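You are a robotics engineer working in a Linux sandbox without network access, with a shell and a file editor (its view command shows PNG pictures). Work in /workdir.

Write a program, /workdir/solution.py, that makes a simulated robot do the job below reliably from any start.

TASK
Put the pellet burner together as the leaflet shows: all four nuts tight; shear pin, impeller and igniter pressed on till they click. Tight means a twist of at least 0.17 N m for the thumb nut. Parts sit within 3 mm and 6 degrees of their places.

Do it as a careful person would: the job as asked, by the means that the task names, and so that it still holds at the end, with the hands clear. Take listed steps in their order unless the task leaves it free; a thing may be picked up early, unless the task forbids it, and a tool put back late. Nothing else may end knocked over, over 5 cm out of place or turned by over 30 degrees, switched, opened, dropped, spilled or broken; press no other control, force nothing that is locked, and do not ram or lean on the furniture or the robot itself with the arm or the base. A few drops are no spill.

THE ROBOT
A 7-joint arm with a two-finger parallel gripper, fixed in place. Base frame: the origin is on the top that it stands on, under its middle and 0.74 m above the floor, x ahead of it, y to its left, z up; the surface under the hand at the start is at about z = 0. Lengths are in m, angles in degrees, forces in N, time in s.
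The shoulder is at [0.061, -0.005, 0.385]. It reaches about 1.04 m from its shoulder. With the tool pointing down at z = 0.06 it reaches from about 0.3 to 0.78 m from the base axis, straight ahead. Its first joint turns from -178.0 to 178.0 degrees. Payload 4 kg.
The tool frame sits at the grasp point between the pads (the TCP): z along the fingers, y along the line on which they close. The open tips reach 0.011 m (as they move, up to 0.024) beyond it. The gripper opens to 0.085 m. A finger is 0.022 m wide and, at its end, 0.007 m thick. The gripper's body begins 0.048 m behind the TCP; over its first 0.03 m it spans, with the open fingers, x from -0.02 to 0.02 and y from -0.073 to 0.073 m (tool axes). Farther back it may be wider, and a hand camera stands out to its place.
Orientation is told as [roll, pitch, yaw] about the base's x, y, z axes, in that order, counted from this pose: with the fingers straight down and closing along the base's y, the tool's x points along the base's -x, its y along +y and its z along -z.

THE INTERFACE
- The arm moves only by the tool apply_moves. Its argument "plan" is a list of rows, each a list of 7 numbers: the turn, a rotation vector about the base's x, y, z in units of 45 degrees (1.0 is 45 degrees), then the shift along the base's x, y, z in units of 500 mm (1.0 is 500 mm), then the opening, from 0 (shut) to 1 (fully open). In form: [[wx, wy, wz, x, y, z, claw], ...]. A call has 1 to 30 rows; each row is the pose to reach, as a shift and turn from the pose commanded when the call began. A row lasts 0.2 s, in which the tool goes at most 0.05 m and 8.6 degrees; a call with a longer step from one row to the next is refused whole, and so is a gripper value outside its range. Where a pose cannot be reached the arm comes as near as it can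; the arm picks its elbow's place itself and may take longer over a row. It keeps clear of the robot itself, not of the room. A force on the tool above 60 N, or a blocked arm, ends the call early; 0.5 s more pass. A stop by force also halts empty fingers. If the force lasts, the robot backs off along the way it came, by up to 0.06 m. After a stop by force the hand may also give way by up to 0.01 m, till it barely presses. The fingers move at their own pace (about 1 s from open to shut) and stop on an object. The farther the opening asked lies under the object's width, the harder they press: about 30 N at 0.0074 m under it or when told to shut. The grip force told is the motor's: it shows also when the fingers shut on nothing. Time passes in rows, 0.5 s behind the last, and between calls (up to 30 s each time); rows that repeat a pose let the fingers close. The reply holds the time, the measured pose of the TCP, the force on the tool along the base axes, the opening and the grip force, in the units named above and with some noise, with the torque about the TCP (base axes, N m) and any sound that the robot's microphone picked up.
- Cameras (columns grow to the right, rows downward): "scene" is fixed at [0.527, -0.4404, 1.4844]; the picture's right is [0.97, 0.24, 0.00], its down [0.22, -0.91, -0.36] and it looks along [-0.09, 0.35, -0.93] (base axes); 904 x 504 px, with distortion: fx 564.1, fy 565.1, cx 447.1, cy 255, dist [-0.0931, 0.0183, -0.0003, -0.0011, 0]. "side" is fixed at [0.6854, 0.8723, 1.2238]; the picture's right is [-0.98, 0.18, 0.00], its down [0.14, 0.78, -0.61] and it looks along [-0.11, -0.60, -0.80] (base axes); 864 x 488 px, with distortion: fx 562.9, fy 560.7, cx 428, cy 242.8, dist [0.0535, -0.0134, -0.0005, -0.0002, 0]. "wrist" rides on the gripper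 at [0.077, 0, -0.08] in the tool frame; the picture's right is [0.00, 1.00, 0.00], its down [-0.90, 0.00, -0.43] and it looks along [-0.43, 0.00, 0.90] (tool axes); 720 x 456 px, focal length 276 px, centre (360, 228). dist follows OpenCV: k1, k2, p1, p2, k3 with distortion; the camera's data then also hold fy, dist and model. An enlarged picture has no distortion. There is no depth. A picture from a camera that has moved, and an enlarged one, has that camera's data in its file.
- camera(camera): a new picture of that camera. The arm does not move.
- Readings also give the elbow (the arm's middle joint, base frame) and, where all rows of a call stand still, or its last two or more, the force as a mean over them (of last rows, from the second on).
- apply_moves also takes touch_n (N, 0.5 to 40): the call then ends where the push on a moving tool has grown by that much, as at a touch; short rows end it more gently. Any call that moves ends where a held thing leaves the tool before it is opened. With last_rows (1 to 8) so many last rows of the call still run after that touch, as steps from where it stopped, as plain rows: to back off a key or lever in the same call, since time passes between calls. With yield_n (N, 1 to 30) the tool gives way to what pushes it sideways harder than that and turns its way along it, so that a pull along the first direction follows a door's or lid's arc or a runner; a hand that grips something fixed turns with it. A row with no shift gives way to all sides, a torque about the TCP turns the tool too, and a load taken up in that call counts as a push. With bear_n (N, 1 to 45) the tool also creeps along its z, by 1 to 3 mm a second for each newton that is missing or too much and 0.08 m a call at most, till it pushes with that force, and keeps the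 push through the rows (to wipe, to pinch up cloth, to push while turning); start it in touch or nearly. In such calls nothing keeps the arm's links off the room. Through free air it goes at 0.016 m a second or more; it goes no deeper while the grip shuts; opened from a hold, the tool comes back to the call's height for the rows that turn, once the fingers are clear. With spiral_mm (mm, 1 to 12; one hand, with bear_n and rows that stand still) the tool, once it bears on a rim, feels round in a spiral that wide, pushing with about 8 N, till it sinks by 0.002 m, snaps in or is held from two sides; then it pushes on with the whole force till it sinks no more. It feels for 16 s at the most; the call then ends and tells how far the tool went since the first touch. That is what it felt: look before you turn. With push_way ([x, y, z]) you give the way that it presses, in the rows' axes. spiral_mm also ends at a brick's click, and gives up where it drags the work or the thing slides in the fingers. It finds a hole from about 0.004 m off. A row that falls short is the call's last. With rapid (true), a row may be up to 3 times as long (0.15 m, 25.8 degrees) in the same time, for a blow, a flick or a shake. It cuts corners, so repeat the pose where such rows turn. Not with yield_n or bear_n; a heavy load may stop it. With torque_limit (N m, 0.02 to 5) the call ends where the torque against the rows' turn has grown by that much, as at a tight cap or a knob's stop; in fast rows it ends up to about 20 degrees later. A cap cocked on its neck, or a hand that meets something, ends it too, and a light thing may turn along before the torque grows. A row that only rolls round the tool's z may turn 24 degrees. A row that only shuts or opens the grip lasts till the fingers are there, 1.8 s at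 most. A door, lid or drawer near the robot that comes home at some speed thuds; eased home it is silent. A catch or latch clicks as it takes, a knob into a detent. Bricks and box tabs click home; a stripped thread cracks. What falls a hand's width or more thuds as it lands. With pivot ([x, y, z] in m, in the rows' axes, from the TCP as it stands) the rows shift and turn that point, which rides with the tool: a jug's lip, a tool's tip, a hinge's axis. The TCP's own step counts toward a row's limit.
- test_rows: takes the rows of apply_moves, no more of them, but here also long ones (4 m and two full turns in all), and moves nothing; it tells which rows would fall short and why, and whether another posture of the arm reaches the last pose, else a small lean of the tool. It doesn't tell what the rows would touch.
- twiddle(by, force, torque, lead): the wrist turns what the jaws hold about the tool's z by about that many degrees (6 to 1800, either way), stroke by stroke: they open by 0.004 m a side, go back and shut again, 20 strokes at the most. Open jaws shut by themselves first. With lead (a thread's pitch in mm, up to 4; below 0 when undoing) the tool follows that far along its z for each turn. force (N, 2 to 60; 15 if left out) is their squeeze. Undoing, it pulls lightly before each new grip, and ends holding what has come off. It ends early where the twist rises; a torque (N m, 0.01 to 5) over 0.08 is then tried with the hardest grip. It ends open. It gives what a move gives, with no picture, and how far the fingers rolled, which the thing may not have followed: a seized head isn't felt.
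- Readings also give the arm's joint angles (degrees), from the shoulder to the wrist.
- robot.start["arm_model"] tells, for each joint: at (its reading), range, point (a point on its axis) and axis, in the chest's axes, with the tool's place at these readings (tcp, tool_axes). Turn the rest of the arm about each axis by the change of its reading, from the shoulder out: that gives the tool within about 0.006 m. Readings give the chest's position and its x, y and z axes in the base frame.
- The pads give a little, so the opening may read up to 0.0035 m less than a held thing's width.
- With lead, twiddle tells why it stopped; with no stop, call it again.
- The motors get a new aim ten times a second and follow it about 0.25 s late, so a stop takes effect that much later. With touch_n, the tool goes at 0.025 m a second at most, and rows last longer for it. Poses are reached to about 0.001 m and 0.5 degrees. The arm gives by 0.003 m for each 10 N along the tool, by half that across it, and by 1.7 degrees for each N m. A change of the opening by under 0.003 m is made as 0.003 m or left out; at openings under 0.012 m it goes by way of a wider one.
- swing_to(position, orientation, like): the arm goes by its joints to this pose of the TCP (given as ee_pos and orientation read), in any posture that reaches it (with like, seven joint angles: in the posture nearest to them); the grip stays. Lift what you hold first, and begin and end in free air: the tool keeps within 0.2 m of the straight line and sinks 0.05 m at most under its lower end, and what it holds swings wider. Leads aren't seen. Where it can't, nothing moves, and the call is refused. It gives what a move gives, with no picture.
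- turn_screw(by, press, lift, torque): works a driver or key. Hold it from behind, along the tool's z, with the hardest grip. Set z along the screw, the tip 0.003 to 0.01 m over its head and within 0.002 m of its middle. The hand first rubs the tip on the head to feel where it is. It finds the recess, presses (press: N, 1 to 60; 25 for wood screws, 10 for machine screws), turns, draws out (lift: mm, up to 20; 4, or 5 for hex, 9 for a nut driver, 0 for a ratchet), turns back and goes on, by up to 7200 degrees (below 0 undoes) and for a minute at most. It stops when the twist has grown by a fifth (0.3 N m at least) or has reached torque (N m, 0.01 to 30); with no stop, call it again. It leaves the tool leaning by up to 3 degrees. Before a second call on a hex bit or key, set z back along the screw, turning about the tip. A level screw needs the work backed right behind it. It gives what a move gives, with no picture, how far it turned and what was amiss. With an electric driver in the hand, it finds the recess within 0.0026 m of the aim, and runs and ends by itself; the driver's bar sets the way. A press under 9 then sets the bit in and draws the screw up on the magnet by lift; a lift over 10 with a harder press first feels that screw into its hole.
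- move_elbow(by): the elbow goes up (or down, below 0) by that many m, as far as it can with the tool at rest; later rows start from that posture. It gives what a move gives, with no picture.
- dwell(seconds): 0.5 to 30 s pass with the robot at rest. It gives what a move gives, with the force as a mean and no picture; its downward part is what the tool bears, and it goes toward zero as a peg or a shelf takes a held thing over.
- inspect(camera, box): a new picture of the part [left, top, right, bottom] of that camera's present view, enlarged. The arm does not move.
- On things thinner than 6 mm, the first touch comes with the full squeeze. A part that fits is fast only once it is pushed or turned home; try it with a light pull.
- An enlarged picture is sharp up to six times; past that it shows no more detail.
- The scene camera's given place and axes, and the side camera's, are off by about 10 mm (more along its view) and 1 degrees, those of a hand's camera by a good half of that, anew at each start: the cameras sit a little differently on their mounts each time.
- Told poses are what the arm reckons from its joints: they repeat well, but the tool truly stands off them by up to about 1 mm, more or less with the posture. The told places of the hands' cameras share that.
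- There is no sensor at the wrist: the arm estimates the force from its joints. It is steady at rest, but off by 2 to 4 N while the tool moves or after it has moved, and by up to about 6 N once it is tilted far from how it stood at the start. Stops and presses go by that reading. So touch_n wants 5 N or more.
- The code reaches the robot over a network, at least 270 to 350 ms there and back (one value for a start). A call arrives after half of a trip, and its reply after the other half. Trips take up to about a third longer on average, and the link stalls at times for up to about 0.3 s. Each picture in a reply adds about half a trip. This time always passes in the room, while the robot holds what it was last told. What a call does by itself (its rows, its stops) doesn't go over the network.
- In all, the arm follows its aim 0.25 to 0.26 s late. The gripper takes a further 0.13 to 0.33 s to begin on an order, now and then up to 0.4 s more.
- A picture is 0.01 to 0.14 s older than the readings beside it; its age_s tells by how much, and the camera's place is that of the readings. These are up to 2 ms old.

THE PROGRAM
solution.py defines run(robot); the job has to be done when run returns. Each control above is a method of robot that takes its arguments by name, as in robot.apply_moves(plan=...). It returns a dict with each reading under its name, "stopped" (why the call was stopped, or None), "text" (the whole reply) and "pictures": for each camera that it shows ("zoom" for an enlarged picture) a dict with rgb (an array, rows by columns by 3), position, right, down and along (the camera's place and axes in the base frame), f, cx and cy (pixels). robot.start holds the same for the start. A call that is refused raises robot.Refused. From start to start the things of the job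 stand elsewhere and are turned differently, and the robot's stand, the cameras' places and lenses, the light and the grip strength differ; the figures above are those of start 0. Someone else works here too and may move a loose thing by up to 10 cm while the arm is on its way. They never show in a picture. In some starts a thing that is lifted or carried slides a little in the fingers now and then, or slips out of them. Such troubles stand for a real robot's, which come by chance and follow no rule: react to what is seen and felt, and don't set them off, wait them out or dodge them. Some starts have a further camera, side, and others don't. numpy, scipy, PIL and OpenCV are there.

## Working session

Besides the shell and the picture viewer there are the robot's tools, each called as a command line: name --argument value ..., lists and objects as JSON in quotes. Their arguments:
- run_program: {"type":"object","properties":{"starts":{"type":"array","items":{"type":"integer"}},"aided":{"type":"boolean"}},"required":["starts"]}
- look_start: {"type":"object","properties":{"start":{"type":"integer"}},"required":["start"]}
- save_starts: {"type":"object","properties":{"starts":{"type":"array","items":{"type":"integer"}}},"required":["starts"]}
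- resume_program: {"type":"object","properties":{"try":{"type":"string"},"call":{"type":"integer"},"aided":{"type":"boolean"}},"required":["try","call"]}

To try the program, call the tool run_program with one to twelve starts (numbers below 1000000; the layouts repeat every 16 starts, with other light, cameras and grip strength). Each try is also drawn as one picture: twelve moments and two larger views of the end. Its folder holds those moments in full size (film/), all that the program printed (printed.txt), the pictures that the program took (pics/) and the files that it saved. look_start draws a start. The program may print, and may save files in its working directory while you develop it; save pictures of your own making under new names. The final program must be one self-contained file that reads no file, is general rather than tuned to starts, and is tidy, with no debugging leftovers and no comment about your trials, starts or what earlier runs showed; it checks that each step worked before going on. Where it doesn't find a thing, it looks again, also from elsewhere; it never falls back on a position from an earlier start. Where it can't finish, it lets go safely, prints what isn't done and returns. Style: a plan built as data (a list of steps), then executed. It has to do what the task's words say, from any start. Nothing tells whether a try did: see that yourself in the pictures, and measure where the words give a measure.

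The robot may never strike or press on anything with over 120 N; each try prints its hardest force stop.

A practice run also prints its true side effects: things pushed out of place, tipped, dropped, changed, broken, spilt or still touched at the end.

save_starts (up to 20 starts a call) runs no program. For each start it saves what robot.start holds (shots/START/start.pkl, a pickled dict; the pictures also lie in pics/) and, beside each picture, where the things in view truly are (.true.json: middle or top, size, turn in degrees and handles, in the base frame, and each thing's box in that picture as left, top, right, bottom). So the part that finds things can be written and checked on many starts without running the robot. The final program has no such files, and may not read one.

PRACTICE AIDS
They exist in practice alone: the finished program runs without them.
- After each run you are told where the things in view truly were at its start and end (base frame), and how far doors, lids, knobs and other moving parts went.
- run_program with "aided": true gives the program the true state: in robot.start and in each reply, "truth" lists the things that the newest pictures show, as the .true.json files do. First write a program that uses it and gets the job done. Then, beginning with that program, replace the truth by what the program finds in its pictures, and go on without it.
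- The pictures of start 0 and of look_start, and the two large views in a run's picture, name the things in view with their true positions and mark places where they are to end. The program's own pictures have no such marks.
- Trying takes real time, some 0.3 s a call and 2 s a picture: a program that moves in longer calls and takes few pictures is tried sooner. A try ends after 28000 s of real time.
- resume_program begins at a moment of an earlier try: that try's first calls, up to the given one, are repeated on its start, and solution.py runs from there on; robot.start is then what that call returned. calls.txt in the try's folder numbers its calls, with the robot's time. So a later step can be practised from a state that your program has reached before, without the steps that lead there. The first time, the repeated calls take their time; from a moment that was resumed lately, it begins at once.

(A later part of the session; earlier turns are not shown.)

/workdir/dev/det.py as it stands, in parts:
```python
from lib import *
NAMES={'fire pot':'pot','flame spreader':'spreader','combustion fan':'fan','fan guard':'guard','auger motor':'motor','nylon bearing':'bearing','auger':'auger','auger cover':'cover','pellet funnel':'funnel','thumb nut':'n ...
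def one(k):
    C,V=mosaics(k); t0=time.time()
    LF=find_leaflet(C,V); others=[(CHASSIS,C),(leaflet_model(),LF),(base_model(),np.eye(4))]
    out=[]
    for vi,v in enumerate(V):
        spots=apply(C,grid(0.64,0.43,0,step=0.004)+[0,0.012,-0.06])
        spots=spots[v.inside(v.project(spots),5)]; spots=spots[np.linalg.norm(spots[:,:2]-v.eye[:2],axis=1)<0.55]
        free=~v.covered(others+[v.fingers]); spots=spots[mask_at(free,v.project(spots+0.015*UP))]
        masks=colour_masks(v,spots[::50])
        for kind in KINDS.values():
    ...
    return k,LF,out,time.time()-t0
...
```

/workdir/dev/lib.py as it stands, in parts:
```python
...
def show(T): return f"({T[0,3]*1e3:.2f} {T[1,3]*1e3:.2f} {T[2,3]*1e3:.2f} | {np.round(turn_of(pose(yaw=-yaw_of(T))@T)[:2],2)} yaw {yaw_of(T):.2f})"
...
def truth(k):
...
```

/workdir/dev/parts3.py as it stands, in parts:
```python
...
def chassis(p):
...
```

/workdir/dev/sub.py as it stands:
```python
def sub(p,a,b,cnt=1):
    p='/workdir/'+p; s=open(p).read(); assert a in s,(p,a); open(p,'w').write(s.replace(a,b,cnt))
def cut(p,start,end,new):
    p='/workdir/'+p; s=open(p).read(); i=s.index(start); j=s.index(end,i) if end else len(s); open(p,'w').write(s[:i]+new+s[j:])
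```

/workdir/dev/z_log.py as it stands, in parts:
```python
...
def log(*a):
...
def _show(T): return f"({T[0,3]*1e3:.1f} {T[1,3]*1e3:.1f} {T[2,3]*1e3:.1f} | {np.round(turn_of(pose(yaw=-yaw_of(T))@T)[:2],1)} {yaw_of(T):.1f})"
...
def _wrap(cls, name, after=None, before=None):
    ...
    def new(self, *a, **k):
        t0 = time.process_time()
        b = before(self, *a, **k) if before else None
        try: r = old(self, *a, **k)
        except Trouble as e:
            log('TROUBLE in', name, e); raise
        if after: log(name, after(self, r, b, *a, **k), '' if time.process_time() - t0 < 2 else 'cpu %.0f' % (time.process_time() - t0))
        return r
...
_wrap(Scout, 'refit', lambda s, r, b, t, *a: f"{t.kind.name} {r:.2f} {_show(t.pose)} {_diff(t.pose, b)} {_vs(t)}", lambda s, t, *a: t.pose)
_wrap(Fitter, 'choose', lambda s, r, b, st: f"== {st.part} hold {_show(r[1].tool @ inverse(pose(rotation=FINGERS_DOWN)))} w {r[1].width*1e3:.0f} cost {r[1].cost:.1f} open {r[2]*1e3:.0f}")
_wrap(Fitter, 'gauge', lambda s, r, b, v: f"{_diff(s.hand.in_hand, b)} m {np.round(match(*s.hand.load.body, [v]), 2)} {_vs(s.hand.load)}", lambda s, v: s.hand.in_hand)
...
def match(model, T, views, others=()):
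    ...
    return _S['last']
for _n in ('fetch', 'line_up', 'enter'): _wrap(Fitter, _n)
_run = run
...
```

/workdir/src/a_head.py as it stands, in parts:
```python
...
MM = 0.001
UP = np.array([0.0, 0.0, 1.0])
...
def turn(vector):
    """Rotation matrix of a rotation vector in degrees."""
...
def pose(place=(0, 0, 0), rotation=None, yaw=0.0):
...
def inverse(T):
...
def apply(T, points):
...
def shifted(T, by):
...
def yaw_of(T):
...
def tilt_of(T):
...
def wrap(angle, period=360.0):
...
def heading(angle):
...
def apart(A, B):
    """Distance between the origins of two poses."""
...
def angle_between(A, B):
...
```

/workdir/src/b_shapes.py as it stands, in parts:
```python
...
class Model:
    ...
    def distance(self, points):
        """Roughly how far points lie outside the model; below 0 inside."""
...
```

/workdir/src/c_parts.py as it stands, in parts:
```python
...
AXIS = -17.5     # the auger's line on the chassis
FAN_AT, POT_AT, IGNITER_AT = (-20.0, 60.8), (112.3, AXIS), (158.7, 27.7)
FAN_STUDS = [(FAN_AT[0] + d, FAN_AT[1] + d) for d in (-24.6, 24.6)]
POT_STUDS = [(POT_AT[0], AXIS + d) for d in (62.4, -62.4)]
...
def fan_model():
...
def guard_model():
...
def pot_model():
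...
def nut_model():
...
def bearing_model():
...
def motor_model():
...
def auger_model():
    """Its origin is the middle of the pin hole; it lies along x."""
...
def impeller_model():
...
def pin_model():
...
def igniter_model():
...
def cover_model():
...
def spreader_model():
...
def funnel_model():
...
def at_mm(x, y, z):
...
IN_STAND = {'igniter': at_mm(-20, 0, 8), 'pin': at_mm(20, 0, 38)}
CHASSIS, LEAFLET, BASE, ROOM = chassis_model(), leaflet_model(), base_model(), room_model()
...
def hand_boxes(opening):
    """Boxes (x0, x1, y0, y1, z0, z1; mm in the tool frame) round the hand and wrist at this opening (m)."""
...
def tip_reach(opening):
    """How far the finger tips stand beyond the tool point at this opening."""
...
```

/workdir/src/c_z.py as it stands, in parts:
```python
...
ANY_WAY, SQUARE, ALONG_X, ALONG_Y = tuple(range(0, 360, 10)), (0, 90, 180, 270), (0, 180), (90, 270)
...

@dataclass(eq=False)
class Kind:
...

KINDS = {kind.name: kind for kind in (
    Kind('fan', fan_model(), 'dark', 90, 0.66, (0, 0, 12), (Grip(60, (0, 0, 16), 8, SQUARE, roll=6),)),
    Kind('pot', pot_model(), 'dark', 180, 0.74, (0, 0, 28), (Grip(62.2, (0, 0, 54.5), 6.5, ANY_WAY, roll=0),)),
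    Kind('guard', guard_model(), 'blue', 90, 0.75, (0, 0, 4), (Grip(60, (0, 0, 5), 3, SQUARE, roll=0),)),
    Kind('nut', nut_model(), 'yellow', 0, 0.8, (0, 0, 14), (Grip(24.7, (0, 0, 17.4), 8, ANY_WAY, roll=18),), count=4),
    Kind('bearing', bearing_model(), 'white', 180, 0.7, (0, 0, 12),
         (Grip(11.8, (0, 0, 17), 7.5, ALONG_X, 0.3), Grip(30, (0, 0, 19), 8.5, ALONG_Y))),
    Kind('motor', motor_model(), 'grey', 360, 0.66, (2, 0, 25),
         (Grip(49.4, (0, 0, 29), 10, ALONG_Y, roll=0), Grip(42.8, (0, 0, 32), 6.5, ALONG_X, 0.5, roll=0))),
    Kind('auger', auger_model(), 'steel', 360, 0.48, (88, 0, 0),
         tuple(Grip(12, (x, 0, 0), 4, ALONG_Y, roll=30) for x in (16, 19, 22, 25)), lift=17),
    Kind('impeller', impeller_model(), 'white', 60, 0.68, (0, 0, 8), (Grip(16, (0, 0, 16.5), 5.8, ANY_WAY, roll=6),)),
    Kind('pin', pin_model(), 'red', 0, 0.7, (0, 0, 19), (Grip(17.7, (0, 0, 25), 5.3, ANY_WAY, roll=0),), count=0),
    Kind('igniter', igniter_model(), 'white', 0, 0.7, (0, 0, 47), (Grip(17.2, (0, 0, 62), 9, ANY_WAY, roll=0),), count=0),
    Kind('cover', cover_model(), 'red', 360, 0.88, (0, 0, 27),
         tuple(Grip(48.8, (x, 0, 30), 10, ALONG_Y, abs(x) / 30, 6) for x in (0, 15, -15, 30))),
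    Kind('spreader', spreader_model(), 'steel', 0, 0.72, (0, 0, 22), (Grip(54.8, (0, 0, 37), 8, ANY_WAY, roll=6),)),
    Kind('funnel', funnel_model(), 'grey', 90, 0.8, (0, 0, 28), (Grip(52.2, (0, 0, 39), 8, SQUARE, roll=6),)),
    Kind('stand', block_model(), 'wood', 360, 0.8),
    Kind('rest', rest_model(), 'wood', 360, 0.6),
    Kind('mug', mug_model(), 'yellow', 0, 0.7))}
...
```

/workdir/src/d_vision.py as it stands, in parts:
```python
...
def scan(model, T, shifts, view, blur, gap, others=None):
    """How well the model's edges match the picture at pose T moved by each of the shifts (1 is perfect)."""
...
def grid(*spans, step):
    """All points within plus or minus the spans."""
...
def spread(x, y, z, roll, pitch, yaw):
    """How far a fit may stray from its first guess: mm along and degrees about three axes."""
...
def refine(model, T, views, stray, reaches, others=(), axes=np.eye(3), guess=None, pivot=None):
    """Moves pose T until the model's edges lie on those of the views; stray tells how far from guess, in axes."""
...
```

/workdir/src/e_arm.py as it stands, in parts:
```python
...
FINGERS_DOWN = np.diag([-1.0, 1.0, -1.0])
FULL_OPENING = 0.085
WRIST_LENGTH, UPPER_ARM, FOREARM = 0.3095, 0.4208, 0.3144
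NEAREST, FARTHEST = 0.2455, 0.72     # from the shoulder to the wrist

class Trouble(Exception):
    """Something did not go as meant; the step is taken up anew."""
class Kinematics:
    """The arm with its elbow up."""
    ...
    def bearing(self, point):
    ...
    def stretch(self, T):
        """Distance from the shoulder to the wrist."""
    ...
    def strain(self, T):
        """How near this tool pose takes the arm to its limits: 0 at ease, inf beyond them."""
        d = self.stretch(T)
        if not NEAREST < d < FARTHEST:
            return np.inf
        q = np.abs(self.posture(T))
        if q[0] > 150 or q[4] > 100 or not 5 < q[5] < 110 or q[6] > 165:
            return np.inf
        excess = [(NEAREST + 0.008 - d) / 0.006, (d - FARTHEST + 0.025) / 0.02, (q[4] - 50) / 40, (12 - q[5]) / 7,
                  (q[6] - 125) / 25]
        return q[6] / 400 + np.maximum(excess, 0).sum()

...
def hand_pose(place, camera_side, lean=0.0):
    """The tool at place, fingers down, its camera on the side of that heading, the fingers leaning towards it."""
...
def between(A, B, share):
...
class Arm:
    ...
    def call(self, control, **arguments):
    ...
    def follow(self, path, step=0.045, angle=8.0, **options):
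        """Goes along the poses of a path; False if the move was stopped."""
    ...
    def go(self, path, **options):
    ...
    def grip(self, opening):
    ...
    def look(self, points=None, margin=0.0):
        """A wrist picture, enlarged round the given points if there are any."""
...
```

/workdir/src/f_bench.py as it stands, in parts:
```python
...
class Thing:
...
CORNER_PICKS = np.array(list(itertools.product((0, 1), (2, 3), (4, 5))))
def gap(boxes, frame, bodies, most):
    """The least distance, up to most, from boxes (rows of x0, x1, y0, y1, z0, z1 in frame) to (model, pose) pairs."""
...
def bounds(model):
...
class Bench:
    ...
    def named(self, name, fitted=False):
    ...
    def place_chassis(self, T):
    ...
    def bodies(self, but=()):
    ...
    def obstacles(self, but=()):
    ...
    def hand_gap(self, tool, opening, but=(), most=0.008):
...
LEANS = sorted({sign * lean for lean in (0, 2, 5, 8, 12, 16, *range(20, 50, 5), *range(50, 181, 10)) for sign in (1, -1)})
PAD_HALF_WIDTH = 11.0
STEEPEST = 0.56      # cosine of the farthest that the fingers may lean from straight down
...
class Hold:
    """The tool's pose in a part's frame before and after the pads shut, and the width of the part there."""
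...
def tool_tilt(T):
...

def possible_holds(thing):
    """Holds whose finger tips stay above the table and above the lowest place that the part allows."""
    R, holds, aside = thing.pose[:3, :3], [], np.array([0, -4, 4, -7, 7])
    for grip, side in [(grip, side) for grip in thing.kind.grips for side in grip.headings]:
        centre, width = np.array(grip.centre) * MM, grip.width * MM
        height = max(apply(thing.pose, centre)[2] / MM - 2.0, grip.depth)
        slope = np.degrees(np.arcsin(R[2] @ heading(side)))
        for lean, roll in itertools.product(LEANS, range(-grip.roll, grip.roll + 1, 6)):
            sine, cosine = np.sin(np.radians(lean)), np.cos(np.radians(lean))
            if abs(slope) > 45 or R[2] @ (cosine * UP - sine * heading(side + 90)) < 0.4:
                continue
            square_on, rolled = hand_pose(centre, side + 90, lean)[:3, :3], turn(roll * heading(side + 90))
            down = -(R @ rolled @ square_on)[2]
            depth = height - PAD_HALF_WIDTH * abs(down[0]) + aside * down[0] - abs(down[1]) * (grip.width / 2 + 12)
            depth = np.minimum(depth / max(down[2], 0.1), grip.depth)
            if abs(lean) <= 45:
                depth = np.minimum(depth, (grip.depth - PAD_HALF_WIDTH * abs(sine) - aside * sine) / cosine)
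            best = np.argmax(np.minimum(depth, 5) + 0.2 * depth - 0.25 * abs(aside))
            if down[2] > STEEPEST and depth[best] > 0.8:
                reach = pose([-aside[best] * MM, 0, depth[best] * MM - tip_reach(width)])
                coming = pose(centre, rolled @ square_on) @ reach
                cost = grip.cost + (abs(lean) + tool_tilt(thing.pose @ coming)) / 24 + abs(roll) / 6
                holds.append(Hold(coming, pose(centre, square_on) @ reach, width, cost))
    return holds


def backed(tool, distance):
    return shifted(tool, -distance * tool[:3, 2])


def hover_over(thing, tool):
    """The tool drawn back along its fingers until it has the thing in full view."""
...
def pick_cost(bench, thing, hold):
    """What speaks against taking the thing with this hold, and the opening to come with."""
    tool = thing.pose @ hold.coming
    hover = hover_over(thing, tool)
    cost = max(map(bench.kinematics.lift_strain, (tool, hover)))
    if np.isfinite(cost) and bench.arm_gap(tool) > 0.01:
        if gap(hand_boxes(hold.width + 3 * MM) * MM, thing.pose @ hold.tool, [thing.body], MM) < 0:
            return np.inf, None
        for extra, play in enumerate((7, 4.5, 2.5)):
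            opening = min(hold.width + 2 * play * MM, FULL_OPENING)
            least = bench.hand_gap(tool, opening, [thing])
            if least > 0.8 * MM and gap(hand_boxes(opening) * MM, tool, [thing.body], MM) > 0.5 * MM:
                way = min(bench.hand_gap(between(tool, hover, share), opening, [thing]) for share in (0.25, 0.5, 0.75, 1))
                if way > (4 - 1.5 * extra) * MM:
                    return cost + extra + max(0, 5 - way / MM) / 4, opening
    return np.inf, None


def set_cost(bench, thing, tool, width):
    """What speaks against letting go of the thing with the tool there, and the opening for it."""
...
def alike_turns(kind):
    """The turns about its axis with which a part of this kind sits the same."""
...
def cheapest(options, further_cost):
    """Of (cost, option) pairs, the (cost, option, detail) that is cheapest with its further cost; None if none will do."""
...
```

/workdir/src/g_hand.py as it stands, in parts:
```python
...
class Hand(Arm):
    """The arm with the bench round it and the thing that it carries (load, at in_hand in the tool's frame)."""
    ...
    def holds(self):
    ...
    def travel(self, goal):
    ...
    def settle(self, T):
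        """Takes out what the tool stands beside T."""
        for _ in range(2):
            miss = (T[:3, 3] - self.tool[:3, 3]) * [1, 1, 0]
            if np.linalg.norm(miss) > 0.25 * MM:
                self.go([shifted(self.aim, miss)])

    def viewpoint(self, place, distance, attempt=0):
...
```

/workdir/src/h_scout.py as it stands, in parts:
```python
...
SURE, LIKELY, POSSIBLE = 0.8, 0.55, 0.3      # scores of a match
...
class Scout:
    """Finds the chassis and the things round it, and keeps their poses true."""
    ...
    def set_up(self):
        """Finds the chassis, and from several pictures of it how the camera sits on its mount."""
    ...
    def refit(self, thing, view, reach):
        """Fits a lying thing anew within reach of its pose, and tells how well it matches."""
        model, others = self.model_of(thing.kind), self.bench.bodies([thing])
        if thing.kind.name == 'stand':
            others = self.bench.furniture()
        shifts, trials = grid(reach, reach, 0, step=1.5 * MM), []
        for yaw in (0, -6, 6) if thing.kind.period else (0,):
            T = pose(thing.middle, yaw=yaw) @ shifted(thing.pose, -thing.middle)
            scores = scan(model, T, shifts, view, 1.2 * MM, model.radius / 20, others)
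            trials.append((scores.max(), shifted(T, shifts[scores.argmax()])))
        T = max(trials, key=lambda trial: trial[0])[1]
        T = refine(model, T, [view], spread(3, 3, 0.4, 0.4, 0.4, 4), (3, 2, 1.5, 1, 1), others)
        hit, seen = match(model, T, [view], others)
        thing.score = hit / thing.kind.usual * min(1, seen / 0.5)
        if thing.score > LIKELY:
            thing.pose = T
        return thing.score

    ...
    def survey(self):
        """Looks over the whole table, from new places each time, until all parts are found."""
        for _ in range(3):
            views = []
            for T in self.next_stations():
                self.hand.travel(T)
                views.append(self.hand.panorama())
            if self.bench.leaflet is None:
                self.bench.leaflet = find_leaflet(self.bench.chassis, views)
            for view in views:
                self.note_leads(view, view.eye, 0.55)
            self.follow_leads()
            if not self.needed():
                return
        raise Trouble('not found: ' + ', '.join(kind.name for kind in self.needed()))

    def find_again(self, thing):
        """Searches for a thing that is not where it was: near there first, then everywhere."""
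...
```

```bash
cd /workdir && cat > src/i_fitter.py <<'E'
# ---------------------------------------------------------------- taking and fitting parts

TOUCH = 6.0          # N
HOVER = 8.0          # mm between a carried part and its seat's entry while it is lined up
TIGHT = 0.3          # N m
PITCH = 1.0          # mm


@dataclass
class Release:
    """How a part is let go: the turn of its seat, how many mm above it, and the opening."""
    yaw: float
    drop: float
    opening: float


class Fitter:
    def __init__(self, hand, scout):
        self.hand, self.scout, self.bench = hand, scout, hand.bench

    # ---- choosing

    def seat(self, step):
        host = self.bench.named(step.host, fitted=True)[0].pose if step.host else self.bench.chassis
        return pose(apply(host, step.seat[:3, 3]), yaw=yaw_of(host))

    def release_for(self, thing, step, hold, known):
        """The cost of fitting a thing that is held so, and how to let go of it; known keeps what was worked out."""
        seat, best = self.seat(step), (np.inf, None)
        for drop, yaw in itertools.product(step.drops, alike_turns(thing.kind)):
            tool = seat @ pose([0, 0, drop * MM], yaw=yaw) @ hold.tool
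            if drop / 4 < best[0] and -tool[2, 2] > STEEPEST:
                key = (tuple(np.round(tool[:3] * [300, 300, 300, 3000]).ravel()), hold.width)
                if key not in known:
                    known[key] = set_cost(self.bench, thing, tool, hold.width)
                cost, opening = known[key]
                if cost + drop / 4 < best[0]:
                    best = (cost + drop / 4, Release(yaw, drop, opening))
        return best

    def choose(self, step):
        """The part for this step, a hold on it and the opening to come with.  If no hold lets it be fitted,
        the hold is one with which it can be laid down better."""
        known = {}
        options = [(hold.cost, (thing, hold)) for thing in self.bench.named(step.part) for hold in possible_holds(thing)]

        def to_seat(option):
            later = self.release_for(option[0], step, option[1], known)[0]
            cost, opening = pick_cost(self.bench, *option) if np.isfinite(later) else (np.inf, None)
            return cost + later, opening

        def to_table(option):
            rest = best_rest(option[0].kind, option[1])
            cost, opening = (np.inf, None) if rest is None else pick_cost(self.bench, *option)
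            return cost + (tilt_of(rest) / 5 + tool_tilt(rest @ option[1].tool) / 12 if opening else 0), opening

        best = cheapest(options, to_seat) or cheapest(options, to_table)
        if best is None:
            raise Trouble(f'there is no way to hold the {step.part}')
        return (*best[1], best[2])

    # ---- taking

    def reach_in(self, hover, tool):
        hand = self.hand
        hand.go([hover, between(hover, tool, 0.25)])
        if not hand.follow([tool], step=0.005, touch_n=TOUCH):
            hand.go([hover])
            raise Trouble('the fingers met something on their way')

    def fetch(self, step):
        hand = self.hand
        thing, hold, opening = self.choose(step)
        hand.travel(hover_over(thing, thing.pose @ hold.coming))
        hand.grip(opening)
        if self.scout.refit(thing, hand.look(thing.corners, 0.03), 12 * MM) < LIKELY:
            self.scout.find_again(thing)
            raise Trouble(f'the {step.part} was not where it had been')
        if not np.isfinite(pick_cost(self.bench, thing, hold)[0]):
            raise Trouble(f'the {step.part} needs another hold')
        tool = thing.pose @ hold.coming
        hover = hover_over(thing, tool)
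        self.reach_in(hover, tool)
        miss = (inverse(hand.tool) @ tool)[:3, 3] * [1, 0, 1]
        hand.load_width = hold.width
        hand.grip(0.0)
        if not hand.holds():
            hand.grip(opening)
            hand.go([hover])
            raise Trouble(f'the fingers did not close on the {step.part}')
        hand.load, hand.in_hand = thing, pose(miss) @ inverse(hold.tool)
        self.scout.in_stand.discard(step.part)

    def gauge(self, view):
        """Measures how the load lies in the fingers, where it may have slid."""
        hand, load = self.hand, self.hand.load
        model, axes, guess = load.kind.model, view.tool[:3, :3], view.tool @ hand.in_hand
        pads = apply(inverse(guess), view.tool[:3, 3] + 0.015 * axes[:, 2])
        shifts, trials = grid(0.012, 0, 0.012, step=MM) @ axes.T, []
        for pitch in (0, -5, 5, -10, 10, -16, 16):
            T = pose(apply(guess, pads), turn(pitch * axes[:, 1])) @ shifted(guess, -apply(guess, pads))
            scores = scan(model, T, shifts, view, MM, model.radius / 25, ()) - 4 * np.linalg.norm(shifts, axis=1)
            trials.append((scores.max() - abs(pitch) / 400, shifted(T, shifts[scores.argmax()])))
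        slid = max(trials, key=lambda trial: trial[0])[1]
        fits = [refine(model, T, [view], stray, (2.5, 1.8, 1.2, 0.8, 0.6, 0.6), (), axes, pivot=pads)
                for T, stray in ((guess, spread(1, 0.5, 0.4, 0.7, 1.2, 1)), (slid, spread(4, 0.6, 4, 1, 6, 2)))]
        scores = [match(model, T, [view])[0] / load.kind.usual for T in fits]
        best = int(scores[1] > scores[0] + 0.08)
        if scores[best] < 0.4:
            raise Trouble(f'the {load.kind.name} is not seen in the fingers')
        hand.in_hand, load.pose = inverse(view.tool) @ fits[best], fits[best]

    # ---- setting down

    def height_over(self, seat):
        return (self.hand.load.pose[2, 3] - seat[2, 3]) / MM

    def lower(self, seat, height, touch=TOUCH, stride=0.003):
        """Lowers the load to that many mm over the seat, or until it bears; tells how high it then is."""
        hand = self.hand
        hand.follow([shifted(hand.aim, (height - self.height_over(seat)) * MM * UP)], step=stride, touch_n=touch)
        if not hand.holds():
            raise Trouble(f'the {hand.load.kind.name} has left the fingers')
        return self.height_over(seat)

    def let_go(self, opening, back=0.02):
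        hand, thing = self.hand, self.hand.load
        hand.load = None
        hand.grip(opening)
        hand.go([backed(hand.aim, back)], step=0.015)
        return thing

    def lay_aside(self):
        """Lays the load on a free place of the table, as nearly upright as its hold allows."""
        hand, load = self.hand, self.hand.load
        hold = Hold(None, inverse(hand.in_hand), hand.load_width)
        rest = best_rest(load.kind, hold)
        place, opening = parking_place(self.bench, load, hold, load.pose if rest is None else rest)
        hand.travel(shifted(place, 0.025 * UP) @ hold.tool)
        self.lower(place, -4)
        self.let_go(opening, 0.045)
        if self.scout.refit(load, hand.look(load.corners, 0.02), 12 * MM) < LIKELY:
            self.scout.find_again(load)

    def sight_seat(self, step, views):
        """Measures the chassis and the step's host from here."""
        bench = self.bench
        others = [thing.body for thing in bench.things]
        bench.place_chassis(refine(CHASSIS, bench.chassis, views, spread(2, 2, 1, 0.02, 0.02, 0.3), (3, 2, 1.2, 0.8, 0.8), others))
        for host in bench.named(step.host, fitted=True):
            host.pose = refine(*host.body, views, spread(0.7, 0.7, 0.2, 0.1, 0.1, 1), (2, 1.2, 0.8, 0.6), bench.bodies([host]))

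    def line_up(self, step):
        """Brings the load over its seat; gives the seat as it is to be turned, and how to let go there."""
        hand, load = self.hand, self.hand.load
        for _ in range(4):
            release = self.release_for(load, step, Hold(None, inverse(hand.in_hand), hand.load_width), {})[1]
            if release is None:
                raise Trouble(f'the {step.part} cannot be fitted as it is held')
            above = pose([0, 0, (step.entry + HOVER) * MM], yaw=release.yaw)
            hand.travel(self.seat(step) @ above @ inverse(hand.in_hand))
            close = hand.look(np.vstack([load.corners, load.corners - HOVER * MM * UP]), 0.008)
            self.gauge(close)
            self.sight_seat(step, [close, hand.look()])
            wanted = self.seat(step) @ above
            if apart(wanted, load.pose) < 2.5 * MM and angle_between(wanted, load.pose) < 2.5:
                return self.seat(step) @ pose(yaw=release.yaw), release
        raise Trouble(f'the {step.part} does not come into line')

    def enter(self, step):
        """Lines the load up and lowers it as far as it goes freely."""
        hand = self.hand
        for attempt in range(4):
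            seat, release = self.line_up(step)
            start = seat @ at_mm(0, 0, step.entry + 2.5) @ inverse(hand.in_hand)
            hand.go([start])
            hand.settle(start)
            if self.lower(seat, release.drop or -2.5) < release.drop + step.tight + 2:
                return seat, release
            hand.go([shifted(hand.aim, (step.entry + HOVER - self.height_over(seat)) * MM * UP)])
        raise Trouble(f'the {step.part} does not go in')

    def check_seated(self, thing, seat):
        """Looks whether a part that has been let go sits in its place."""
        bench, model = self.bench, thing.kind.model
        thing.pose = seat
        view, others = self.hand.look(thing.corners, 0.008), bench.bodies([thing])
        lifts = np.arange(-2, 12, 0.7)[:, None] * MM * UP
        T = shifted(seat, lifts[(scan(model, seat, lifts, view, MM, model.radius / 25, others) - 8 * abs(lifts[:, 2])).argmax()])
        thing.pose = T = refine(model, T, [view], spread(0.7, 0.7, 1.5, 1, 1, 2), (2.5, 1.8, 1.2, 0.8, 0.8), others)
        score = match(model, T, [view], others)[0] / thing.kind.usual
        if score < 0.45 or apart(T, seat) > 2.8 * MM or angle_between(T, seat) > 5.5:
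            raise Trouble(f'the {thing.kind.name} does not sit in its place')
        thing.seated = inverse(bench.chassis) @ pose([*T[:2, 3], seat[2, 3]], yaw=yaw_of(T))
        thing.pose = bench.chassis @ thing.seated

    # ---- the plan's actions

    def set_down(self, step):
        seat, release = self.enter(step)
        self.check_seated(self.let_go(release.opening), seat)

    def press_on(self, step):
        hand = self.hand
        hand.heard = ''
        seat, release = self.enter(step)
        for _ in range(5):
            if 'click' in hand.heard:
                break
            self.lower(seat, -4, 7, 0.001)
        self.check_seated(self.let_go(release.opening), seat)

    def screw_on(self, step):
        hand, kinematics = self.hand, self.hand.kinematics
        seat, release = self.enter(step)
        head = seat[:3, 3] + (self.height_over(seat) + 9.4) * MM * UP + tip_reach(hand.load_width) * UP
        nut = self.let_go(release.opening, 0.03)
        leans = (hand_pose(head, kinematics.bearing(head), -lean) for lean in np.arange(0, 8, 0.5))
        tool = next(T for T in leans if kinematics.stretch(shifted(T, -step.tight * MM * UP)) > NEAREST)
        hand.go([backed(tool, 0.03)])
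        self.reach_in(backed(tool, 0.03), tool)
        for _ in range(6):
            hand.call('twiddle', by=1800, force=15, torque=TIGHT, lead=PITCH)
            if hand.stopped:
                break
        hand.opening = release.opening
        hand.go([backed(hand.aim, 0.02)])
        if 'torque asked' not in hand.heard:
            raise Trouble('the nut does not come tight')
        self.check_seated(nut, seat)
E
cat >> src/f_bench.py <<'E'


def best_rest(kind, hold):
    """The most upright way of lying on the table in which a part that is held so can be let go; None if there is none."""
    hand = apply(hold.tool, (hand_boxes(hold.width + 0.01) * MM)[:, CORNER_PICKS].reshape(-1, 3))
    for rest in kind.rests:
        turns = [rest @ pose(yaw=yaw) for yaw in alike_turns(kind)]
        T = min(turns, key=lambda T: tool_tilt(T @ hold.tool))
        if -(T @ hold.tool)[2, 2] > STEEPEST and apply(T, hand)[:, 2].min() > 0.5 * MM:
            return T
    return None


def parking_place(bench, thing, hold, rest):
    """A pose like rest on the table, well clear of everything and easily reached, and the opening to let go with."""
    model, spots = thing.kind.model, bench.spots(0.03)
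    rest = shifted(rest, -apply(rest, model.middle) * [1, 1, 0] - apply(rest, model.wire)[:, 2].min() * UP)
    others = bench.obstacles([thing])[:-1]
    free = np.min([other.distance(apply(inverse(T), spots + 0.004 * UP)) for other, T in others], 0)
    edge = np.min([0.65, 0.42] - np.abs(apply(inverse(bench.chassis), spots)[:, :2]), axis=1)
    radius = np.linalg.norm((spots - bench.kinematics.shoulder)[:, :2], axis=1)
    costs = (np.abs(radius - 0.48) / 0.15 + np.maximum(model.radius + 0.07 - np.minimum(free, edge - 0.04), 0) / 0.02
             + np.linalg.norm(spots - thing.middle, axis=1))
    options = [(costs[k], pose(spots[k], yaw=yaw) @ rest) for k in np.argsort(costs)[:40] for yaw in range(0, 360, 30)]

    def cost_of(T):
        cost, opening = set_cost(bench, thing, T @ hold.tool, hold.width)
        return cost + (np.inf if gap(bounds(model), T, others, 0.02) < 0.015 else 0), opening

    best = cheapest(options, cost_of)
    if best is None:
        raise Trouble(f'there is no room to lay the {thing.kind.name} down')
    return best[1:]
E
cat > src/j_plan.py <<'E'
# ---------------------------------------------------------------- the plan

@dataclass
class Step:
    part: str
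    action: str             # a method of Fitter
    seat: np.ndarray        # on the host, or else on the chassis
    entry: float            # mm over the seat at which the part first meets something
    host: str = None
    tight: float = 0.0      # mm over the seat down to which it goes freely
    drops: tuple = (0,)     # mm over the seat at which it may be let go


PLAN = [
    Step('fan', 'set_down', at_mm(*FAN_AT, 0), 46),
    Step('pot', 'set_down', at_mm(*POT_AT, -42.7), 42.7),
    Step('guard', 'set_down', at_mm(*FAN_AT, 25), 21),
    *(Step('nut', 'screw_on', at_mm(*at, 33), 13, tight=7) for at in FAN_STUDS),
    *(Step('nut', 'screw_on', at_mm(*at, 3), 14.2, tight=7) for at in POT_STUDS),
    Step('bearing', 'set_down', at_mm(-63.7, AXIS, 0), 7),
    Step('motor', 'set_down', at_mm(-145.6, AXIS, 0), 16.1),
    Step('auger', 'set_down', at_mm(43, 0, 18.2), 17, 'motor', drops=(4, 5.5, 7, 8.5, 10)),
    Step('impeller', 'press_on', at_mm(0, 6, 62.3), 11.7, 'motor', tight=7),
    Step('pin', 'press_on', at_mm(43, 0, 6), 18.1, 'motor', tight=7),
    Step('cover', 'set_down', at_mm(12, AXIS, 0), 32),
    Step('igniter', 'press_on', at_mm(*IGNITER_AT, -48), 48, tight=15),
    Step('spreader', 'set_down', at_mm(0, 0, 50.8), 8.5, 'pot'),
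    Step('funnel', 'set_down', at_mm(-34.2, 0, 39), 8, 'cover'),
]


def carry_out(fitter, step):
    hand = fitter.hand
    for _ in range(5):
        try:
            if hand.load and hand.holds():
                fitter.lay_aside()
            elif hand.load:
                lost, hand.load = hand.load, None
                hand.grip(FULL_OPENING)
                fitter.scout.find_again(lost)
            fitter.fetch(step)
            return getattr(fitter, step.action)(step)
        except Trouble as trouble:
            print(f'{step.part}: {trouble}')
    raise Trouble(f'the {step.part} could not be fitted')


def run(robot):
    hand = Hand(robot)
    scout = Scout(hand)
    left = list(PLAN)
    try:
        scout.set_up()
        scout.survey()
        fitter = Fitter(hand, scout)
        while left:
            carry_out(fitter, left[0])
            left.pop(0)
    except Trouble as trouble:
        print(f'Stopped, as {trouble}. Not fitted: {", ".join(step.part for step in left)}.')
E
cd dev && python - <<'E'
from sub import *
sub('src/g_hand.py','''        for _ in range(2):
            miss = (T[:3, 3] - self.tool[:3, 3]) * [1, 1, 0]
            if np.linalg.norm(miss) > 0.25 * MM:
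                self.go([shifted(self.aim, miss)])
''','''        for _ in range(3):
            miss = (T[:3, 3] - self.tool[:3, 3]) * [1, 1, 0]
            if np.linalg.norm(miss) > 0.4 * MM:
                self.go([shifted(self.aim, 0.55 * miss)])
''')
sub('src/h_scout.py','''        T = refine(model, T, [view], spread(3, 3, 0.4, 0.4, 0.4, 4), (3, 2, 1.5, 1, 1), others)
''','''        flat = tilt_of(T) < 4 and not thing.kind.lift
        stray = spread(3, 3, 0.4, 0.4, 0.4, 4) if flat else spread(3, 3, 2, 4, 4, 4)
        T = refine(model, T, [view], stray, (3, 2, 1.5, 1, 1), others)
''')
sub('dev/z_log.py','''hold {_show(r[1].tool @ inverse(pose(rotation=FINGERS_DOWN)))} w''','''hold {_show(r[1].coming @ inverse(pose(rotation=FINGERS_DOWN)))} w''')
sub('dev/z_log.py',"for _n in ('fetch', 'line_up', 'enter'): _wrap(Fitter, _n)","_wrap(Fitter, 'lay_aside', lambda s, r, b: '')\nprint = lambda *a, _p=print, **k: _p(*a, **k) if k else (_p(*a), log('PRINT', *a))")
sub('dev/z_log.py',"            log('TROUBLE in', name, e); raise","            raise")
E
cat > plan.py <<'E'
from lib import *
from det import NAMES
NAMES=dict(NAMES,**{'igniter rod':'igniter','shear pin':'pin'})
CAL=pickle.load(open('/workdir/dev/cal.pkl','rb')); DET={r[0]:r for r in pickle.load(open('/workdir/dev/det.pkl','rb'))}
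class FakeHand: pass
def world(k):
    st=pickle.load(open(f'/workdir/shots/{k}/start.pkl','rb'))
    kin=Kinematics(st); b=Bench(kin,CAL[k][0])
    b.leaflet=DET[k][1] if k in DET else b.chassis@at_mm(0,220,-60)
    for t in truth(k):
        if t['name'] not in NAMES: continue
        K=KINDS[NAMES[t['name']]]; T=pose(yaw=t['yaw']); T=shifted(T,t['centre']-apply(T,K.model.middle))
        if K.name not in('auger','pin','igniter'): T[2,3]=0
        if any(o.kind is K and apart(o.pose,T)<0.01 for o in b.things): continue
        b.things.append(Thing(K,T))
    ig=b.named('igniter')[0].pose
    b.things.append(Thing(KINDS['stand'],ig@inverse(IN_STAND['igniter'])))
    if k in DET:
        c=[(s,T) for s,n,T,v in DET[k][2] if n=='rest']
        if c: b.things.append(Thing(KINDS['rest'],max(c,key=lambda x:x[0])[1]))
    b.things.append(Thing(KINDS['mug'],b.chassis@at_mm(-525,350,-60)))
    h=FakeHand(); h.bench=b; h.kinematics=kin
    return b,Fitter(h,None)
def desc(h): 
    return f"t{tool_tilt(h.tool):.0f}"+(f"r{angle_between(h.tool,h.coming):.0f}" if angle_between(h.tool,h.coming)>1 else '')
def do(b,f,step):
    s=''
    for _ in range(4):
        try: th,h,op=f.choose(step)
        except Trouble as e: return s+'NONE',None
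        c,rel=f.release_for(th,step,h,{})
        s+=desc(h)+(f"o{(op-h.width)*500:.0f}" if op-h.width<0.013 else '')
        if rel: 
            th.pose=f.seat(step)@pose(yaw=rel.yaw); th.seated=inverse(b.chassis)@th.pose
            return s+(f"d{rel.drop}" if rel.drop else '')+(f"c{c:.0f}" if c>1.5 else ''),th
        th.pose,_=parking_place(b,th,h,best_rest(th.kind,h)); s+='>PARK>'
    return s+'LOOP',None
def one(k):
    b,f=world(k); out=[]; t0=time.time()
    for step in PLAN:
        s,th=do(b,f,step)
        if th is None and b.named(step.part):
            th=b.named(step.part)[0]; th.pose=f.seat(step); th.seated=inverse(b.chassis)@th.pose
        out.append(step.part[:3]+':'+s)
    return f"{k} {time.time()-t0:.0f}s "+' '.join(out)
if __name__=='__main__':
    from multiprocessing import Pool
    for r in Pool(2).imap(one,list(map(int,sys.argv[1:])) or range(16)): print(r,flush=True)
E
OMP_NUM_THREADS=1 OPENBLAS_NUM_THREADS=1 timeout 570 python plan.py
```

```text
0 57s fan:t0 pot:t5 gua:t0 nut:t0 nut:t0 nut:t0 nut:t12r18 bea:t0 mot:t0 aug:t2d10c3 imp:t5 pin:t5 cov:NONE ign:t8 spr:t16 fun:t45
1 25s fan:t8 pot:t12 gua:t12 nut:t0 nut:t0 nut:t0 nut:t8 bea:t12 mot:t12 aug:t25d5.5c2 imp:t2 pin:t12 cov:t12 ign:t0 spr:t0 fun:t5
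2 21s fan:t12 pot:t0 gua:t25 nut:t0 nut:t0 nut:t0 nut:t8 bea:t16r12 mot:t25 aug:t12d7c3 imp:t8 pin:t16 cov:t5 ign:t0 spr:t0 fun:t0
3 33s fan:t25 pot:t0 gua:t5 nut:t5 nut:t5 nut:t12 nut:t16 bea:t8 mot:t16 aug:t12d7c3 imp:t2 pin:t8 cov:t5 ign:t0 spr:t5 fun:t0
4 39s fan:t25r6o5 pot:t5 gua:t12 nut:t2 nut:t0 nut:t5 nut:t25 bea:t12 mot:t8 aug:t25r12o5d5.5c2 imp:t12 pin:t30 cov:t12 ign:t0 spr:t0 fun:t5
5 31s fan:t12 pot:t5 gua:t8 nut:t0 nut:t0 nut:t0 nut:t12 bea:t12 mot:t8 aug:t35d10c3 imp:t2 pin:t30 cov:t8 ign:t0 spr:t0 fun:t5
6 51s fan:t0 pot:t5 gua:t35c2 nut:t0 nut:t0 nut:t12 nut:t20r6 bea:t0 mot:t0 aug:t2d10c3 imp:t0 pin:t12 cov:NONE ign:t8 spr:t5 fun:t5
7 33s fan:t2 pot:t5 gua:t8 nut:t2 nut:t0 nut:t12 nut:t25 bea:t12 mot:t12 aug:t25d5.5c2 imp:t2 pin:t30 cov:t12 ign:t0 spr:t0 fun:t5
8 42s fan:t20 pot:t5 gua:t5 nut:t5 nut:t0 nut:t0 nut:t12 bea:NONE mot:t16 aug:NONE imp:t12 pin:t30 cov:t12 ign:t0 spr:t0 fun:t8
9 61s fan:t5 pot:t5 gua:t8 nut:t2 nut:t0 nut:t20 nut:t20r18>PARK>t8 bea:t12 mot:t16 aug:t25r6d5.5c2 imp:t2 pin:t30 cov:t12 ign:t0 spr:t0 fun:t5
10 44s fan:t35 pot:t12 gua:NONE nut:t0 nut:t0 nut:t0 nut:t2 bea:t5 mot:t12 aug:t2d10c3 imp:t45 pin:t0 cov:t12 ign:t0 spr:t12 fun:t0
11 54s fan:t8 pot:t2 gua:t12 nut:t0 nut:t0 nut:t0 nut:t25 bea:t2 mot:t12 aug:t2d10c3 imp:t16 pin:t16 cov:t0 ign:t5 spr:t35 fun:t0
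12 46s fan:t20 pot:t12 gua:t0 nut:t0 nut:t16 nut:t20 nut:t20 bea:t0 mot:t12c2 aug:t16d10c3 imp:t2 pin:t2 cov:t5 ign:t5 spr:t5 fun:t0
13 42s fan:t20r6 pot:t0 gua:t16 nut:t0 nut:t0 nut:t5 nut:t16 bea:t5 mot:t12 aug:t5d10c3 imp:t0 pin:t5 cov:t2 ign:t0 spr:t16 fun:t0
14 37s fan:t0 pot:t0 gua:t8 nut:t0 nut:t5 nut:t8 nut:t12 bea:t12r6 mot:t12 aug:t8d8.5c3 imp:t16 pin:t8 cov:t0 ign:t0 spr:t16 fun:t0
15 34s fan:t2 pot:t0 gua:t8 nut:t0 nut:t0 nut:t8 nut:t12 bea:t5 mot:t12 aug:t5d10c3 imp:t25 pin:t5 cov:t0 ign:t0 spr:t0 fun:t0
```

```bash
cd /workdir/dev && cat > t.py <<'E'
from plan import *
for k,n in ((0,'cover'),(6,'cover'),(8,'bearing'),(8,'auger'),(10,'guard'),(0,'funnel'),(10,'impeller'),(10,'fan'),(11,'spreader')):
    b,f=world(k); th=b.named(n)[0]; kin=b.kinematics
    m=th.middle; print(k,n,'r %.3f'%np.linalg.norm((m-kin.shoulder)[:2]),'bearing %.0f'%kin.bearing(m),'yaw-bearing %.0f'%wrap(yaw_of(th.pose)-kin.bearing(m),180),'in chassis',show(inverse(b.chassis)@th.pose), 'near',[(o.kind.name,round(np.linalg.norm((o.middle-m)[:2])*1e3)) for o in b.things if o is not th and np.linalg.norm((o.middle-m)[:2])<0.12], 'leaflet',show(inverse(b.chassis)@b.leaflet))
E
python t.py
```

```text
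0 cover r 0.811 bearing 5 yaw-bearing -69 in chassis (-339.79 270.70 -60.00 | [0. 0.] yaw -108.97) near [] leaflet (122.44 217.79 -58.16 | [-0.46  0.04] yaw -1.25)
6 cover r 0.852 bearing 54 yaw-bearing 67 in chassis (-367.76 266.04 -60.00 | [0. 0.] yaw 30.97) near [] leaflet (-12.57 220.57 -58.53 | [-0.38  0.02] yaw 0.62)Traceback (most recent call last):
  File "/workdir/dev/t.py", line 3, in <module>
    b,f=world(k); th=b.named(n)[0]; kin=b.kinematics
                     ~~~~~~~~~~^^^
IndexError: list index out of range
```

```bash
cd /workdir/dev && sed -i "s/(8,'bearing'),//" t.py && python t.py | tail -6; python -c "
from plan import *
for k in range(16):
    b,f=world(k); c={}
    for t in b.things: c[t.kind.name]=c.get(t.kind.name,0)+1
    print(k,[n for n,K in KINDS.items() if c.get(n,0)<max(K.count,1)],end='; ')
"
```

```text
8 auger r 0.307 bearing -10 yaw-bearing -82 in chassis (5.95 111.47 -46.00 | [0. 0.] yaw 178.04) near [('rest', 60)] leaflet (36.39 207.74 -58.87 | [-0.34  0.01] yaw 0.73)
10 guard r 0.950 bearing 30 yaw-bearing -22 in chassis (-362.04 -175.33 -60.00 | [0. 0.] yaw -172.00) near [('fan', 113)] leaflet (54.62 231.33 -59.16 | [-0.99  0.1 ] yaw -1.49)
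0 funnel r 0.176 bearing 4 yaw-bearing -81 in chassis (144.08 -139.18 -60.00 | [0. 0.] yaw 58.03) near [('nut', 89)] leaflet (122.44 217.79 -58.16 | [-0.46  0.04] yaw -1.25)
10 impeller r 0.925 bearing 13 yaw-bearing -26 in chassis (-441.04 90.67 -60.00 | [0. 0.] yaw -13.00) near [] leaflet (54.62 231.33 -59.16 | [-0.99  0.1 ] yaw -1.49)
10 fan r 0.869 bearing 35 yaw-bearing 4 in chassis (-251.04 -197.33 -60.00 | [0. 0.] yaw 39.00) near [('guard', 113)] leaflet (54.62 231.33 -59.16 | [-0.99  0.1 ] yaw -1.49)
11 spreader r 0.878 bearing -10 yaw-bearing 25 in chassis (380.28 249.13 -60.00 | [0. 0.] yaw 59.98) near [] leaflet (-0.39 229.49 -58.08 | [-0.19 -0.05] yaw -0.10)
0 []; 1 []; 2 []; 3 []; 4 []; 5 []; 6 []; 7 []; 8 ['bearing']; 9 []; 10 []; 11 []; 12 []; 13 []; 14 []; 15 ['rest']; 
```

```bash
cd /workdir/dev && python - <<'E'
from sub import *
cut('src/c_z.py','@dataclass\nclass Grip','@dataclass(eq=False)','''@dataclass
class Grip:
    """Pads that close to width along one of the headings, on centre, their tips depth below it (mm, part's frame)."""
    width: float
    centre: tuple
    depth: float
    headings: tuple
    cost: float = 0.0
    slides: tuple = (0,)     # other places for the pads along the faces
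    roll: int = 18           # how far the hand may come leaning over one finger
    squares: bool = True     # whether the pads then turn the part square to themselves as they shut


''')
cut('src/c_z.py','KINDS = {',"    Kind('stand'",'''KINDS = {kind.name: kind for kind in (
    Kind('fan', fan_model(), 'dark', 90, 0.66, (0, 0, 12), (Grip(60, (0, 0, 16), 8, SQUARE, slides=(0, -17, 17)),)),
    Kind('pot', pot_model(), 'dark', 180, 0.74, (0, 0, 28), (Grip(62.2, (0, 0, 54.5), 6.5, ANY_WAY, roll=12),)),
    Kind('guard', guard_model(), 'blue', 90, 0.75, (0, 0, 4), (Grip(60, (0, 0, 5), 3, SQUARE, slides=(0, -21, 21), roll=0),)),
    Kind('nut', nut_model(), 'yellow', 0, 0.8, (0, 0, 14), (Grip(24.7, (0, 0, 17.4), 8, ANY_WAY),), count=4),
    Kind('bearing', bearing_model(), 'white', 180, 0.7, (0, 0, 12),
         (Grip(11.8, (0, 0, 17), 7.5, ALONG_X, 0.3), Grip(30, (0, 0, 19), 8.5, ALONG_Y))),
    Kind('motor', motor_model(), 'grey', 360, 0.66, (2, 0, 25),
         (Grip(49.4, (0, 0, 29), 10, ALONG_Y), Grip(42.8, (0, 0, 32), 6.5, ALONG_X, 0.5))),
    Kind('auger', auger_model(), 'steel', 360, 0.48, (88, 0, 0),
         (Grip(12, (19, 0, 0), 4, ALONG_Y, slides=(0, -3, 3, -6, 6), roll=30),
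          Grip(11.8, (36, 0, 0), 3, ALONG_Y, 2, roll=42, squares=False)), lift=17),
    Kind('impeller', impeller_model(), 'white', 60, 0.68, (0, 0, 8), (Grip(16, (0, 0, 16.5), 5.8, ANY_WAY, roll=6),)),
    Kind('pin', pin_model(), 'red', 0, 0.7, (0, 0, 19), (Grip(17.7, (0, 0, 25), 5.3, ANY_WAY, roll=6),), count=0),
    Kind('igniter', igniter_model(), 'white', 0, 0.7, (0, 0, 47), (Grip(17.2, (0, 0, 62), 9, ANY_WAY, roll=6),), count=0),
    Kind('cover', cover_model(), 'red', 360, 0.88, (0, 0, 27),
         (Grip(48.8, (0, 0, 30), 10, ALONG_Y, slides=(0, -15, 15, -30, 30, -45, 45), roll=30),)),
    Kind('spreader', spreader_model(), 'steel', 0, 0.72, (0, 0, 22), (Grip(54.8, (0, 0, 37), 8, ANY_WAY, roll=12),)),
    Kind('funnel', funnel_model(), 'grey', 90, 0.8, (0, 0, 28), (Grip(52.2, (0, 0, 39), 8, SQUARE, slides=(0, -12, 12)),)),
''')
cut('src/f_bench.py','def possible_holds','def backed','''def pad_place(grip, lean, height, down):
    """How far aside and how deep (mm) the pads go, their tips above the table and the part's lowest free place."""
    aside, sine, cosine = np.array([0, -4, 4, -7, 7]), np.sin(np.radians(lean)), np.cos(np.radians(lean))
    depth = height - PAD_HALF_WIDTH * abs(down[0]) + aside * down[0] - abs(down[1]) * (grip.width / 2 + 12)
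    depth = np.minimum(depth / down[2], grip.depth)
    if abs(lean) <= 45:
        depth = np.minimum(depth, (grip.depth - PAD_HALF_WIDTH * abs(sine) - aside * sine) / cosine)
    best = np.argmax(np.minimum(depth, 5) + 0.2 * depth - 0.25 * abs(aside))
    return aside[best], depth[best]


def possible_holds(thing, rolled):
    """The holds that come square on to the thing, or those that come rolled."""
    R, holds = thing.pose[:3, :3], []
    for grip in thing.kind.grips:
        rolls = [roll for roll in range(-grip.roll, grip.roll + 1, 6) if bool(roll) == rolled]
        for side, slide, roll in itertools.product(grip.headings, grip.slides, rolls):
            centre, leaning = (grip.centre + slide * heading(side + 90)) * MM, turn(roll * heading(side + 90))
            height = max(apply(thing.pose, centre)[2] / MM - 2.0, grip.depth)
            for lean in LEANS if abs(R[2] @ leaning @ heading(side)) < 0.75 else ():
                square_on = hand_pose(centre, side + 90, lean)[:3, :3]
                down = -(R @ leaning @ square_on)[2]
                aside, depth = pad_place(grip, lean, height, down) if down[2] > STEEPEST else (0, 0)
                if depth > 0.8:
                    reach = pose([-aside * MM, 0, depth * MM - tip_reach(grip.width * MM)])
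                    coming = pose(centre, leaning @ square_on) @ reach
                    cost = grip.cost + (abs(lean) + tool_tilt(thing.pose @ coming)) / 24 + abs(roll) / 6 + abs(slide) / 25
                    holds.append(Hold(coming, pose(centre, square_on) @ reach if grip.squares else coming, grip.width * MM, cost))
    return holds


''')
sub('src/f_bench.py','''        for extra, play in enumerate((7, 4.5, 2.5)):
            opening = min(hold.width + 2 * play * MM, FULL_OPENING)
            least = bench.hand_gap(tool, opening, [thing])
            if least > 0.8 * MM and gap(hand_boxes(opening) * MM, tool, [thing.body], MM) > 0.5 * MM:
                way = min(bench.hand_gap(between(tool, hover, share), opening, [thing]) for share in (0.25, 0.5, 0.75, 1))
                if way > (4 - 1.5 * extra) * MM:
                    return cost + extra + max(0, 5 - way / MM) / 4, opening
''','''        for extra, play in enumerate((7, 4.5, 2.5, 1.2)):
            opening = min(hold.width + 2 * (play + angle_between(hold.coming, hold.tool) * hold.width * 5) * MM, FULL_OPENING)
            least = bench.hand_gap(tool, opening, [thing])
            if least > 0.8 * MM and gap(hand_boxes(opening) * MM, tool, [thing.body], MM) > 0.5 * MM:
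                way = min(bench.hand_gap(between(tool, hover, share), opening, [thing]) for share in (0.25, 0.5, 0.75, 1))
                if way > max(4 - 1.5 * extra, 0.8) * MM:
                    return cost + extra + max(0, 5 - way / MM) / 4, opening
''')
cut('src/i_fitter.py','        known = {}\n        options =','        def to_seat','        known, things = {}, self.bench.named(step.part)\n\n')
cut('src/i_fitter.py','        best = cheapest(options, to_seat)','    # ---- taking','''        for rolled in (False, True):
            options = [(hold.cost, (thing, hold)) for thing in things for hold in possible_holds(thing, rolled)]
            best = cheapest(options, to_seat) or cheapest(options, to_table)
            if best:
                return (*best[1], best[2])
        raise Trouble(f'there is no way to hold the {step.part}')

''')
sub('src/e_arm.py','NEAREST, FARTHEST = 0.2455, 0.72 ','NEAREST, FARTHEST = 0.2455, 0.727 ')
sub('src/e_arm.py','(d - FARTHEST + 0.025) / 0.02','(d - FARTHEST + 0.03) / 0.015')
E
OMP_NUM_THREADS=1 OPENBLAS_NUM_THREADS=1 timeout 570 python plan.py
```

```text
0 62s fan:t0 pot:t5 gua:t0 nut:t0 nut:t0 nut:t0 nut:t12r18 bea:t0 mot:t0 aug:t2d10c3 imp:t5 pin:t5 cov:t0r24 ign:t8 spr:t16 fun:t20o5
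1 21s fan:t8 pot:t12 gua:t12 nut:t0 nut:t0 nut:t0 nut:t8 bea:t12 mot:t12 aug:t25d5.5c2 imp:t2 pin:t12 cov:t12 ign:t0 spr:t0 fun:t5
2 18s fan:t12 pot:t0 gua:t25 nut:t0 nut:t0 nut:t0 nut:t8 bea:t16r12 mot:t25 aug:t12d7c3 imp:t8 pin:t16 cov:t5 ign:t0 spr:t0 fun:t0
3 29s fan:t25 pot:t0 gua:t5 nut:t5 nut:t5 nut:t12 nut:t16 bea:t8 mot:t16 aug:t8d8.5c3 imp:t2 pin:t8 cov:t5 ign:t0 spr:t5 fun:t0
4 54s fan:t25o1 pot:t5 gua:t12 nut:t2 nut:t0 nut:t5 nut:t25 bea:t12 mot:t8 aug:t25r12o5d5.5c2 imp:t12 pin:t30 cov:t12 ign:t0 spr:t0 fun:t5
5 26s fan:t12 pot:t5 gua:t8 nut:t0 nut:t0 nut:t0 nut:t12 bea:t12 mot:t8 aug:t35d10c3 imp:t2 pin:t30 cov:t8 ign:t0 spr:t0 fun:t5
6 53s fan:t0 pot:t5 gua:t35c2 nut:t0 nut:t0 nut:t12 nut:t20o1 bea:t0 mot:t0 aug:t2d10c3 imp:t0 pin:t12 cov:t5r30 ign:t8 spr:t5 fun:t5
7 27s fan:t2 pot:t5 gua:t8 nut:t2 nut:t0 nut:t12 nut:t25 bea:t12 mot:t12 aug:t25d5.5c2 imp:t2 pin:t30 cov:t12 ign:t0 spr:t0 fun:t5
8 67s fan:t20 pot:t5 gua:t5 nut:t5 nut:t0 nut:t0 nut:t12 bea:NONE mot:t16 aug:NONE imp:t12 pin:t30 cov:t12 ign:t0 spr:t0 fun:t8
9 58s fan:t5 pot:t5 gua:t8 nut:t2 nut:t0 nut:t20 nut:t20r18>PARK>t8 bea:t12 mot:t16 aug:t25o5d5.5c2 imp:t2 pin:t30 cov:t12 ign:t0 spr:t0 fun:t5
10 42s fan:t30 pot:t12 gua:NONE nut:t0 nut:t0 nut:t0 nut:t2 bea:t5 mot:t12 aug:t2d10c3 imp:t45 pin:t0 cov:t12 ign:t0 spr:t12 fun:t0
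11 50s fan:t8 pot:t2 gua:t12 nut:t0 nut:t0 nut:t0 nut:t25 bea:t2 mot:t12 aug:t2d10c3 imp:t16 pin:t16 cov:t0 ign:t5 spr:t35 fun:t0
12 42s fan:t20 pot:t12 gua:t0 nut:t0 nut:t16 nut:t20 nut:t20 bea:t0 mot:t12c2 aug:t16d10c3 imp:t2 pin:t2 cov:t5 ign:t5 spr:t5 fun:t0
13 38s fan:t12 pot:t0 gua:t16 nut:t0 nut:t0 nut:t5 nut:t16 bea:t5 mot:t12 aug:t5d10c3 imp:t0 pin:t5 cov:t2 ign:t0 spr:t16 fun:t0
14 32s fan:t0 pot:t0 gua:t8 nut:t0 nut:t5 nut:t8 nut:t12 bea:t16 mot:t12 aug:t8d8.5c3 imp:t16 pin:t8 cov:t0 ign:t0 spr:t16 fun:t0
15 30s fan:t2 pot:t0 gua:t8 nut:t0 nut:t0 nut:t8 nut:t12 bea:t5 mot:t12 aug:t5d10c3 imp:t25 pin:t5 cov:t0 ign:t0 spr:t0 fun:t0
```

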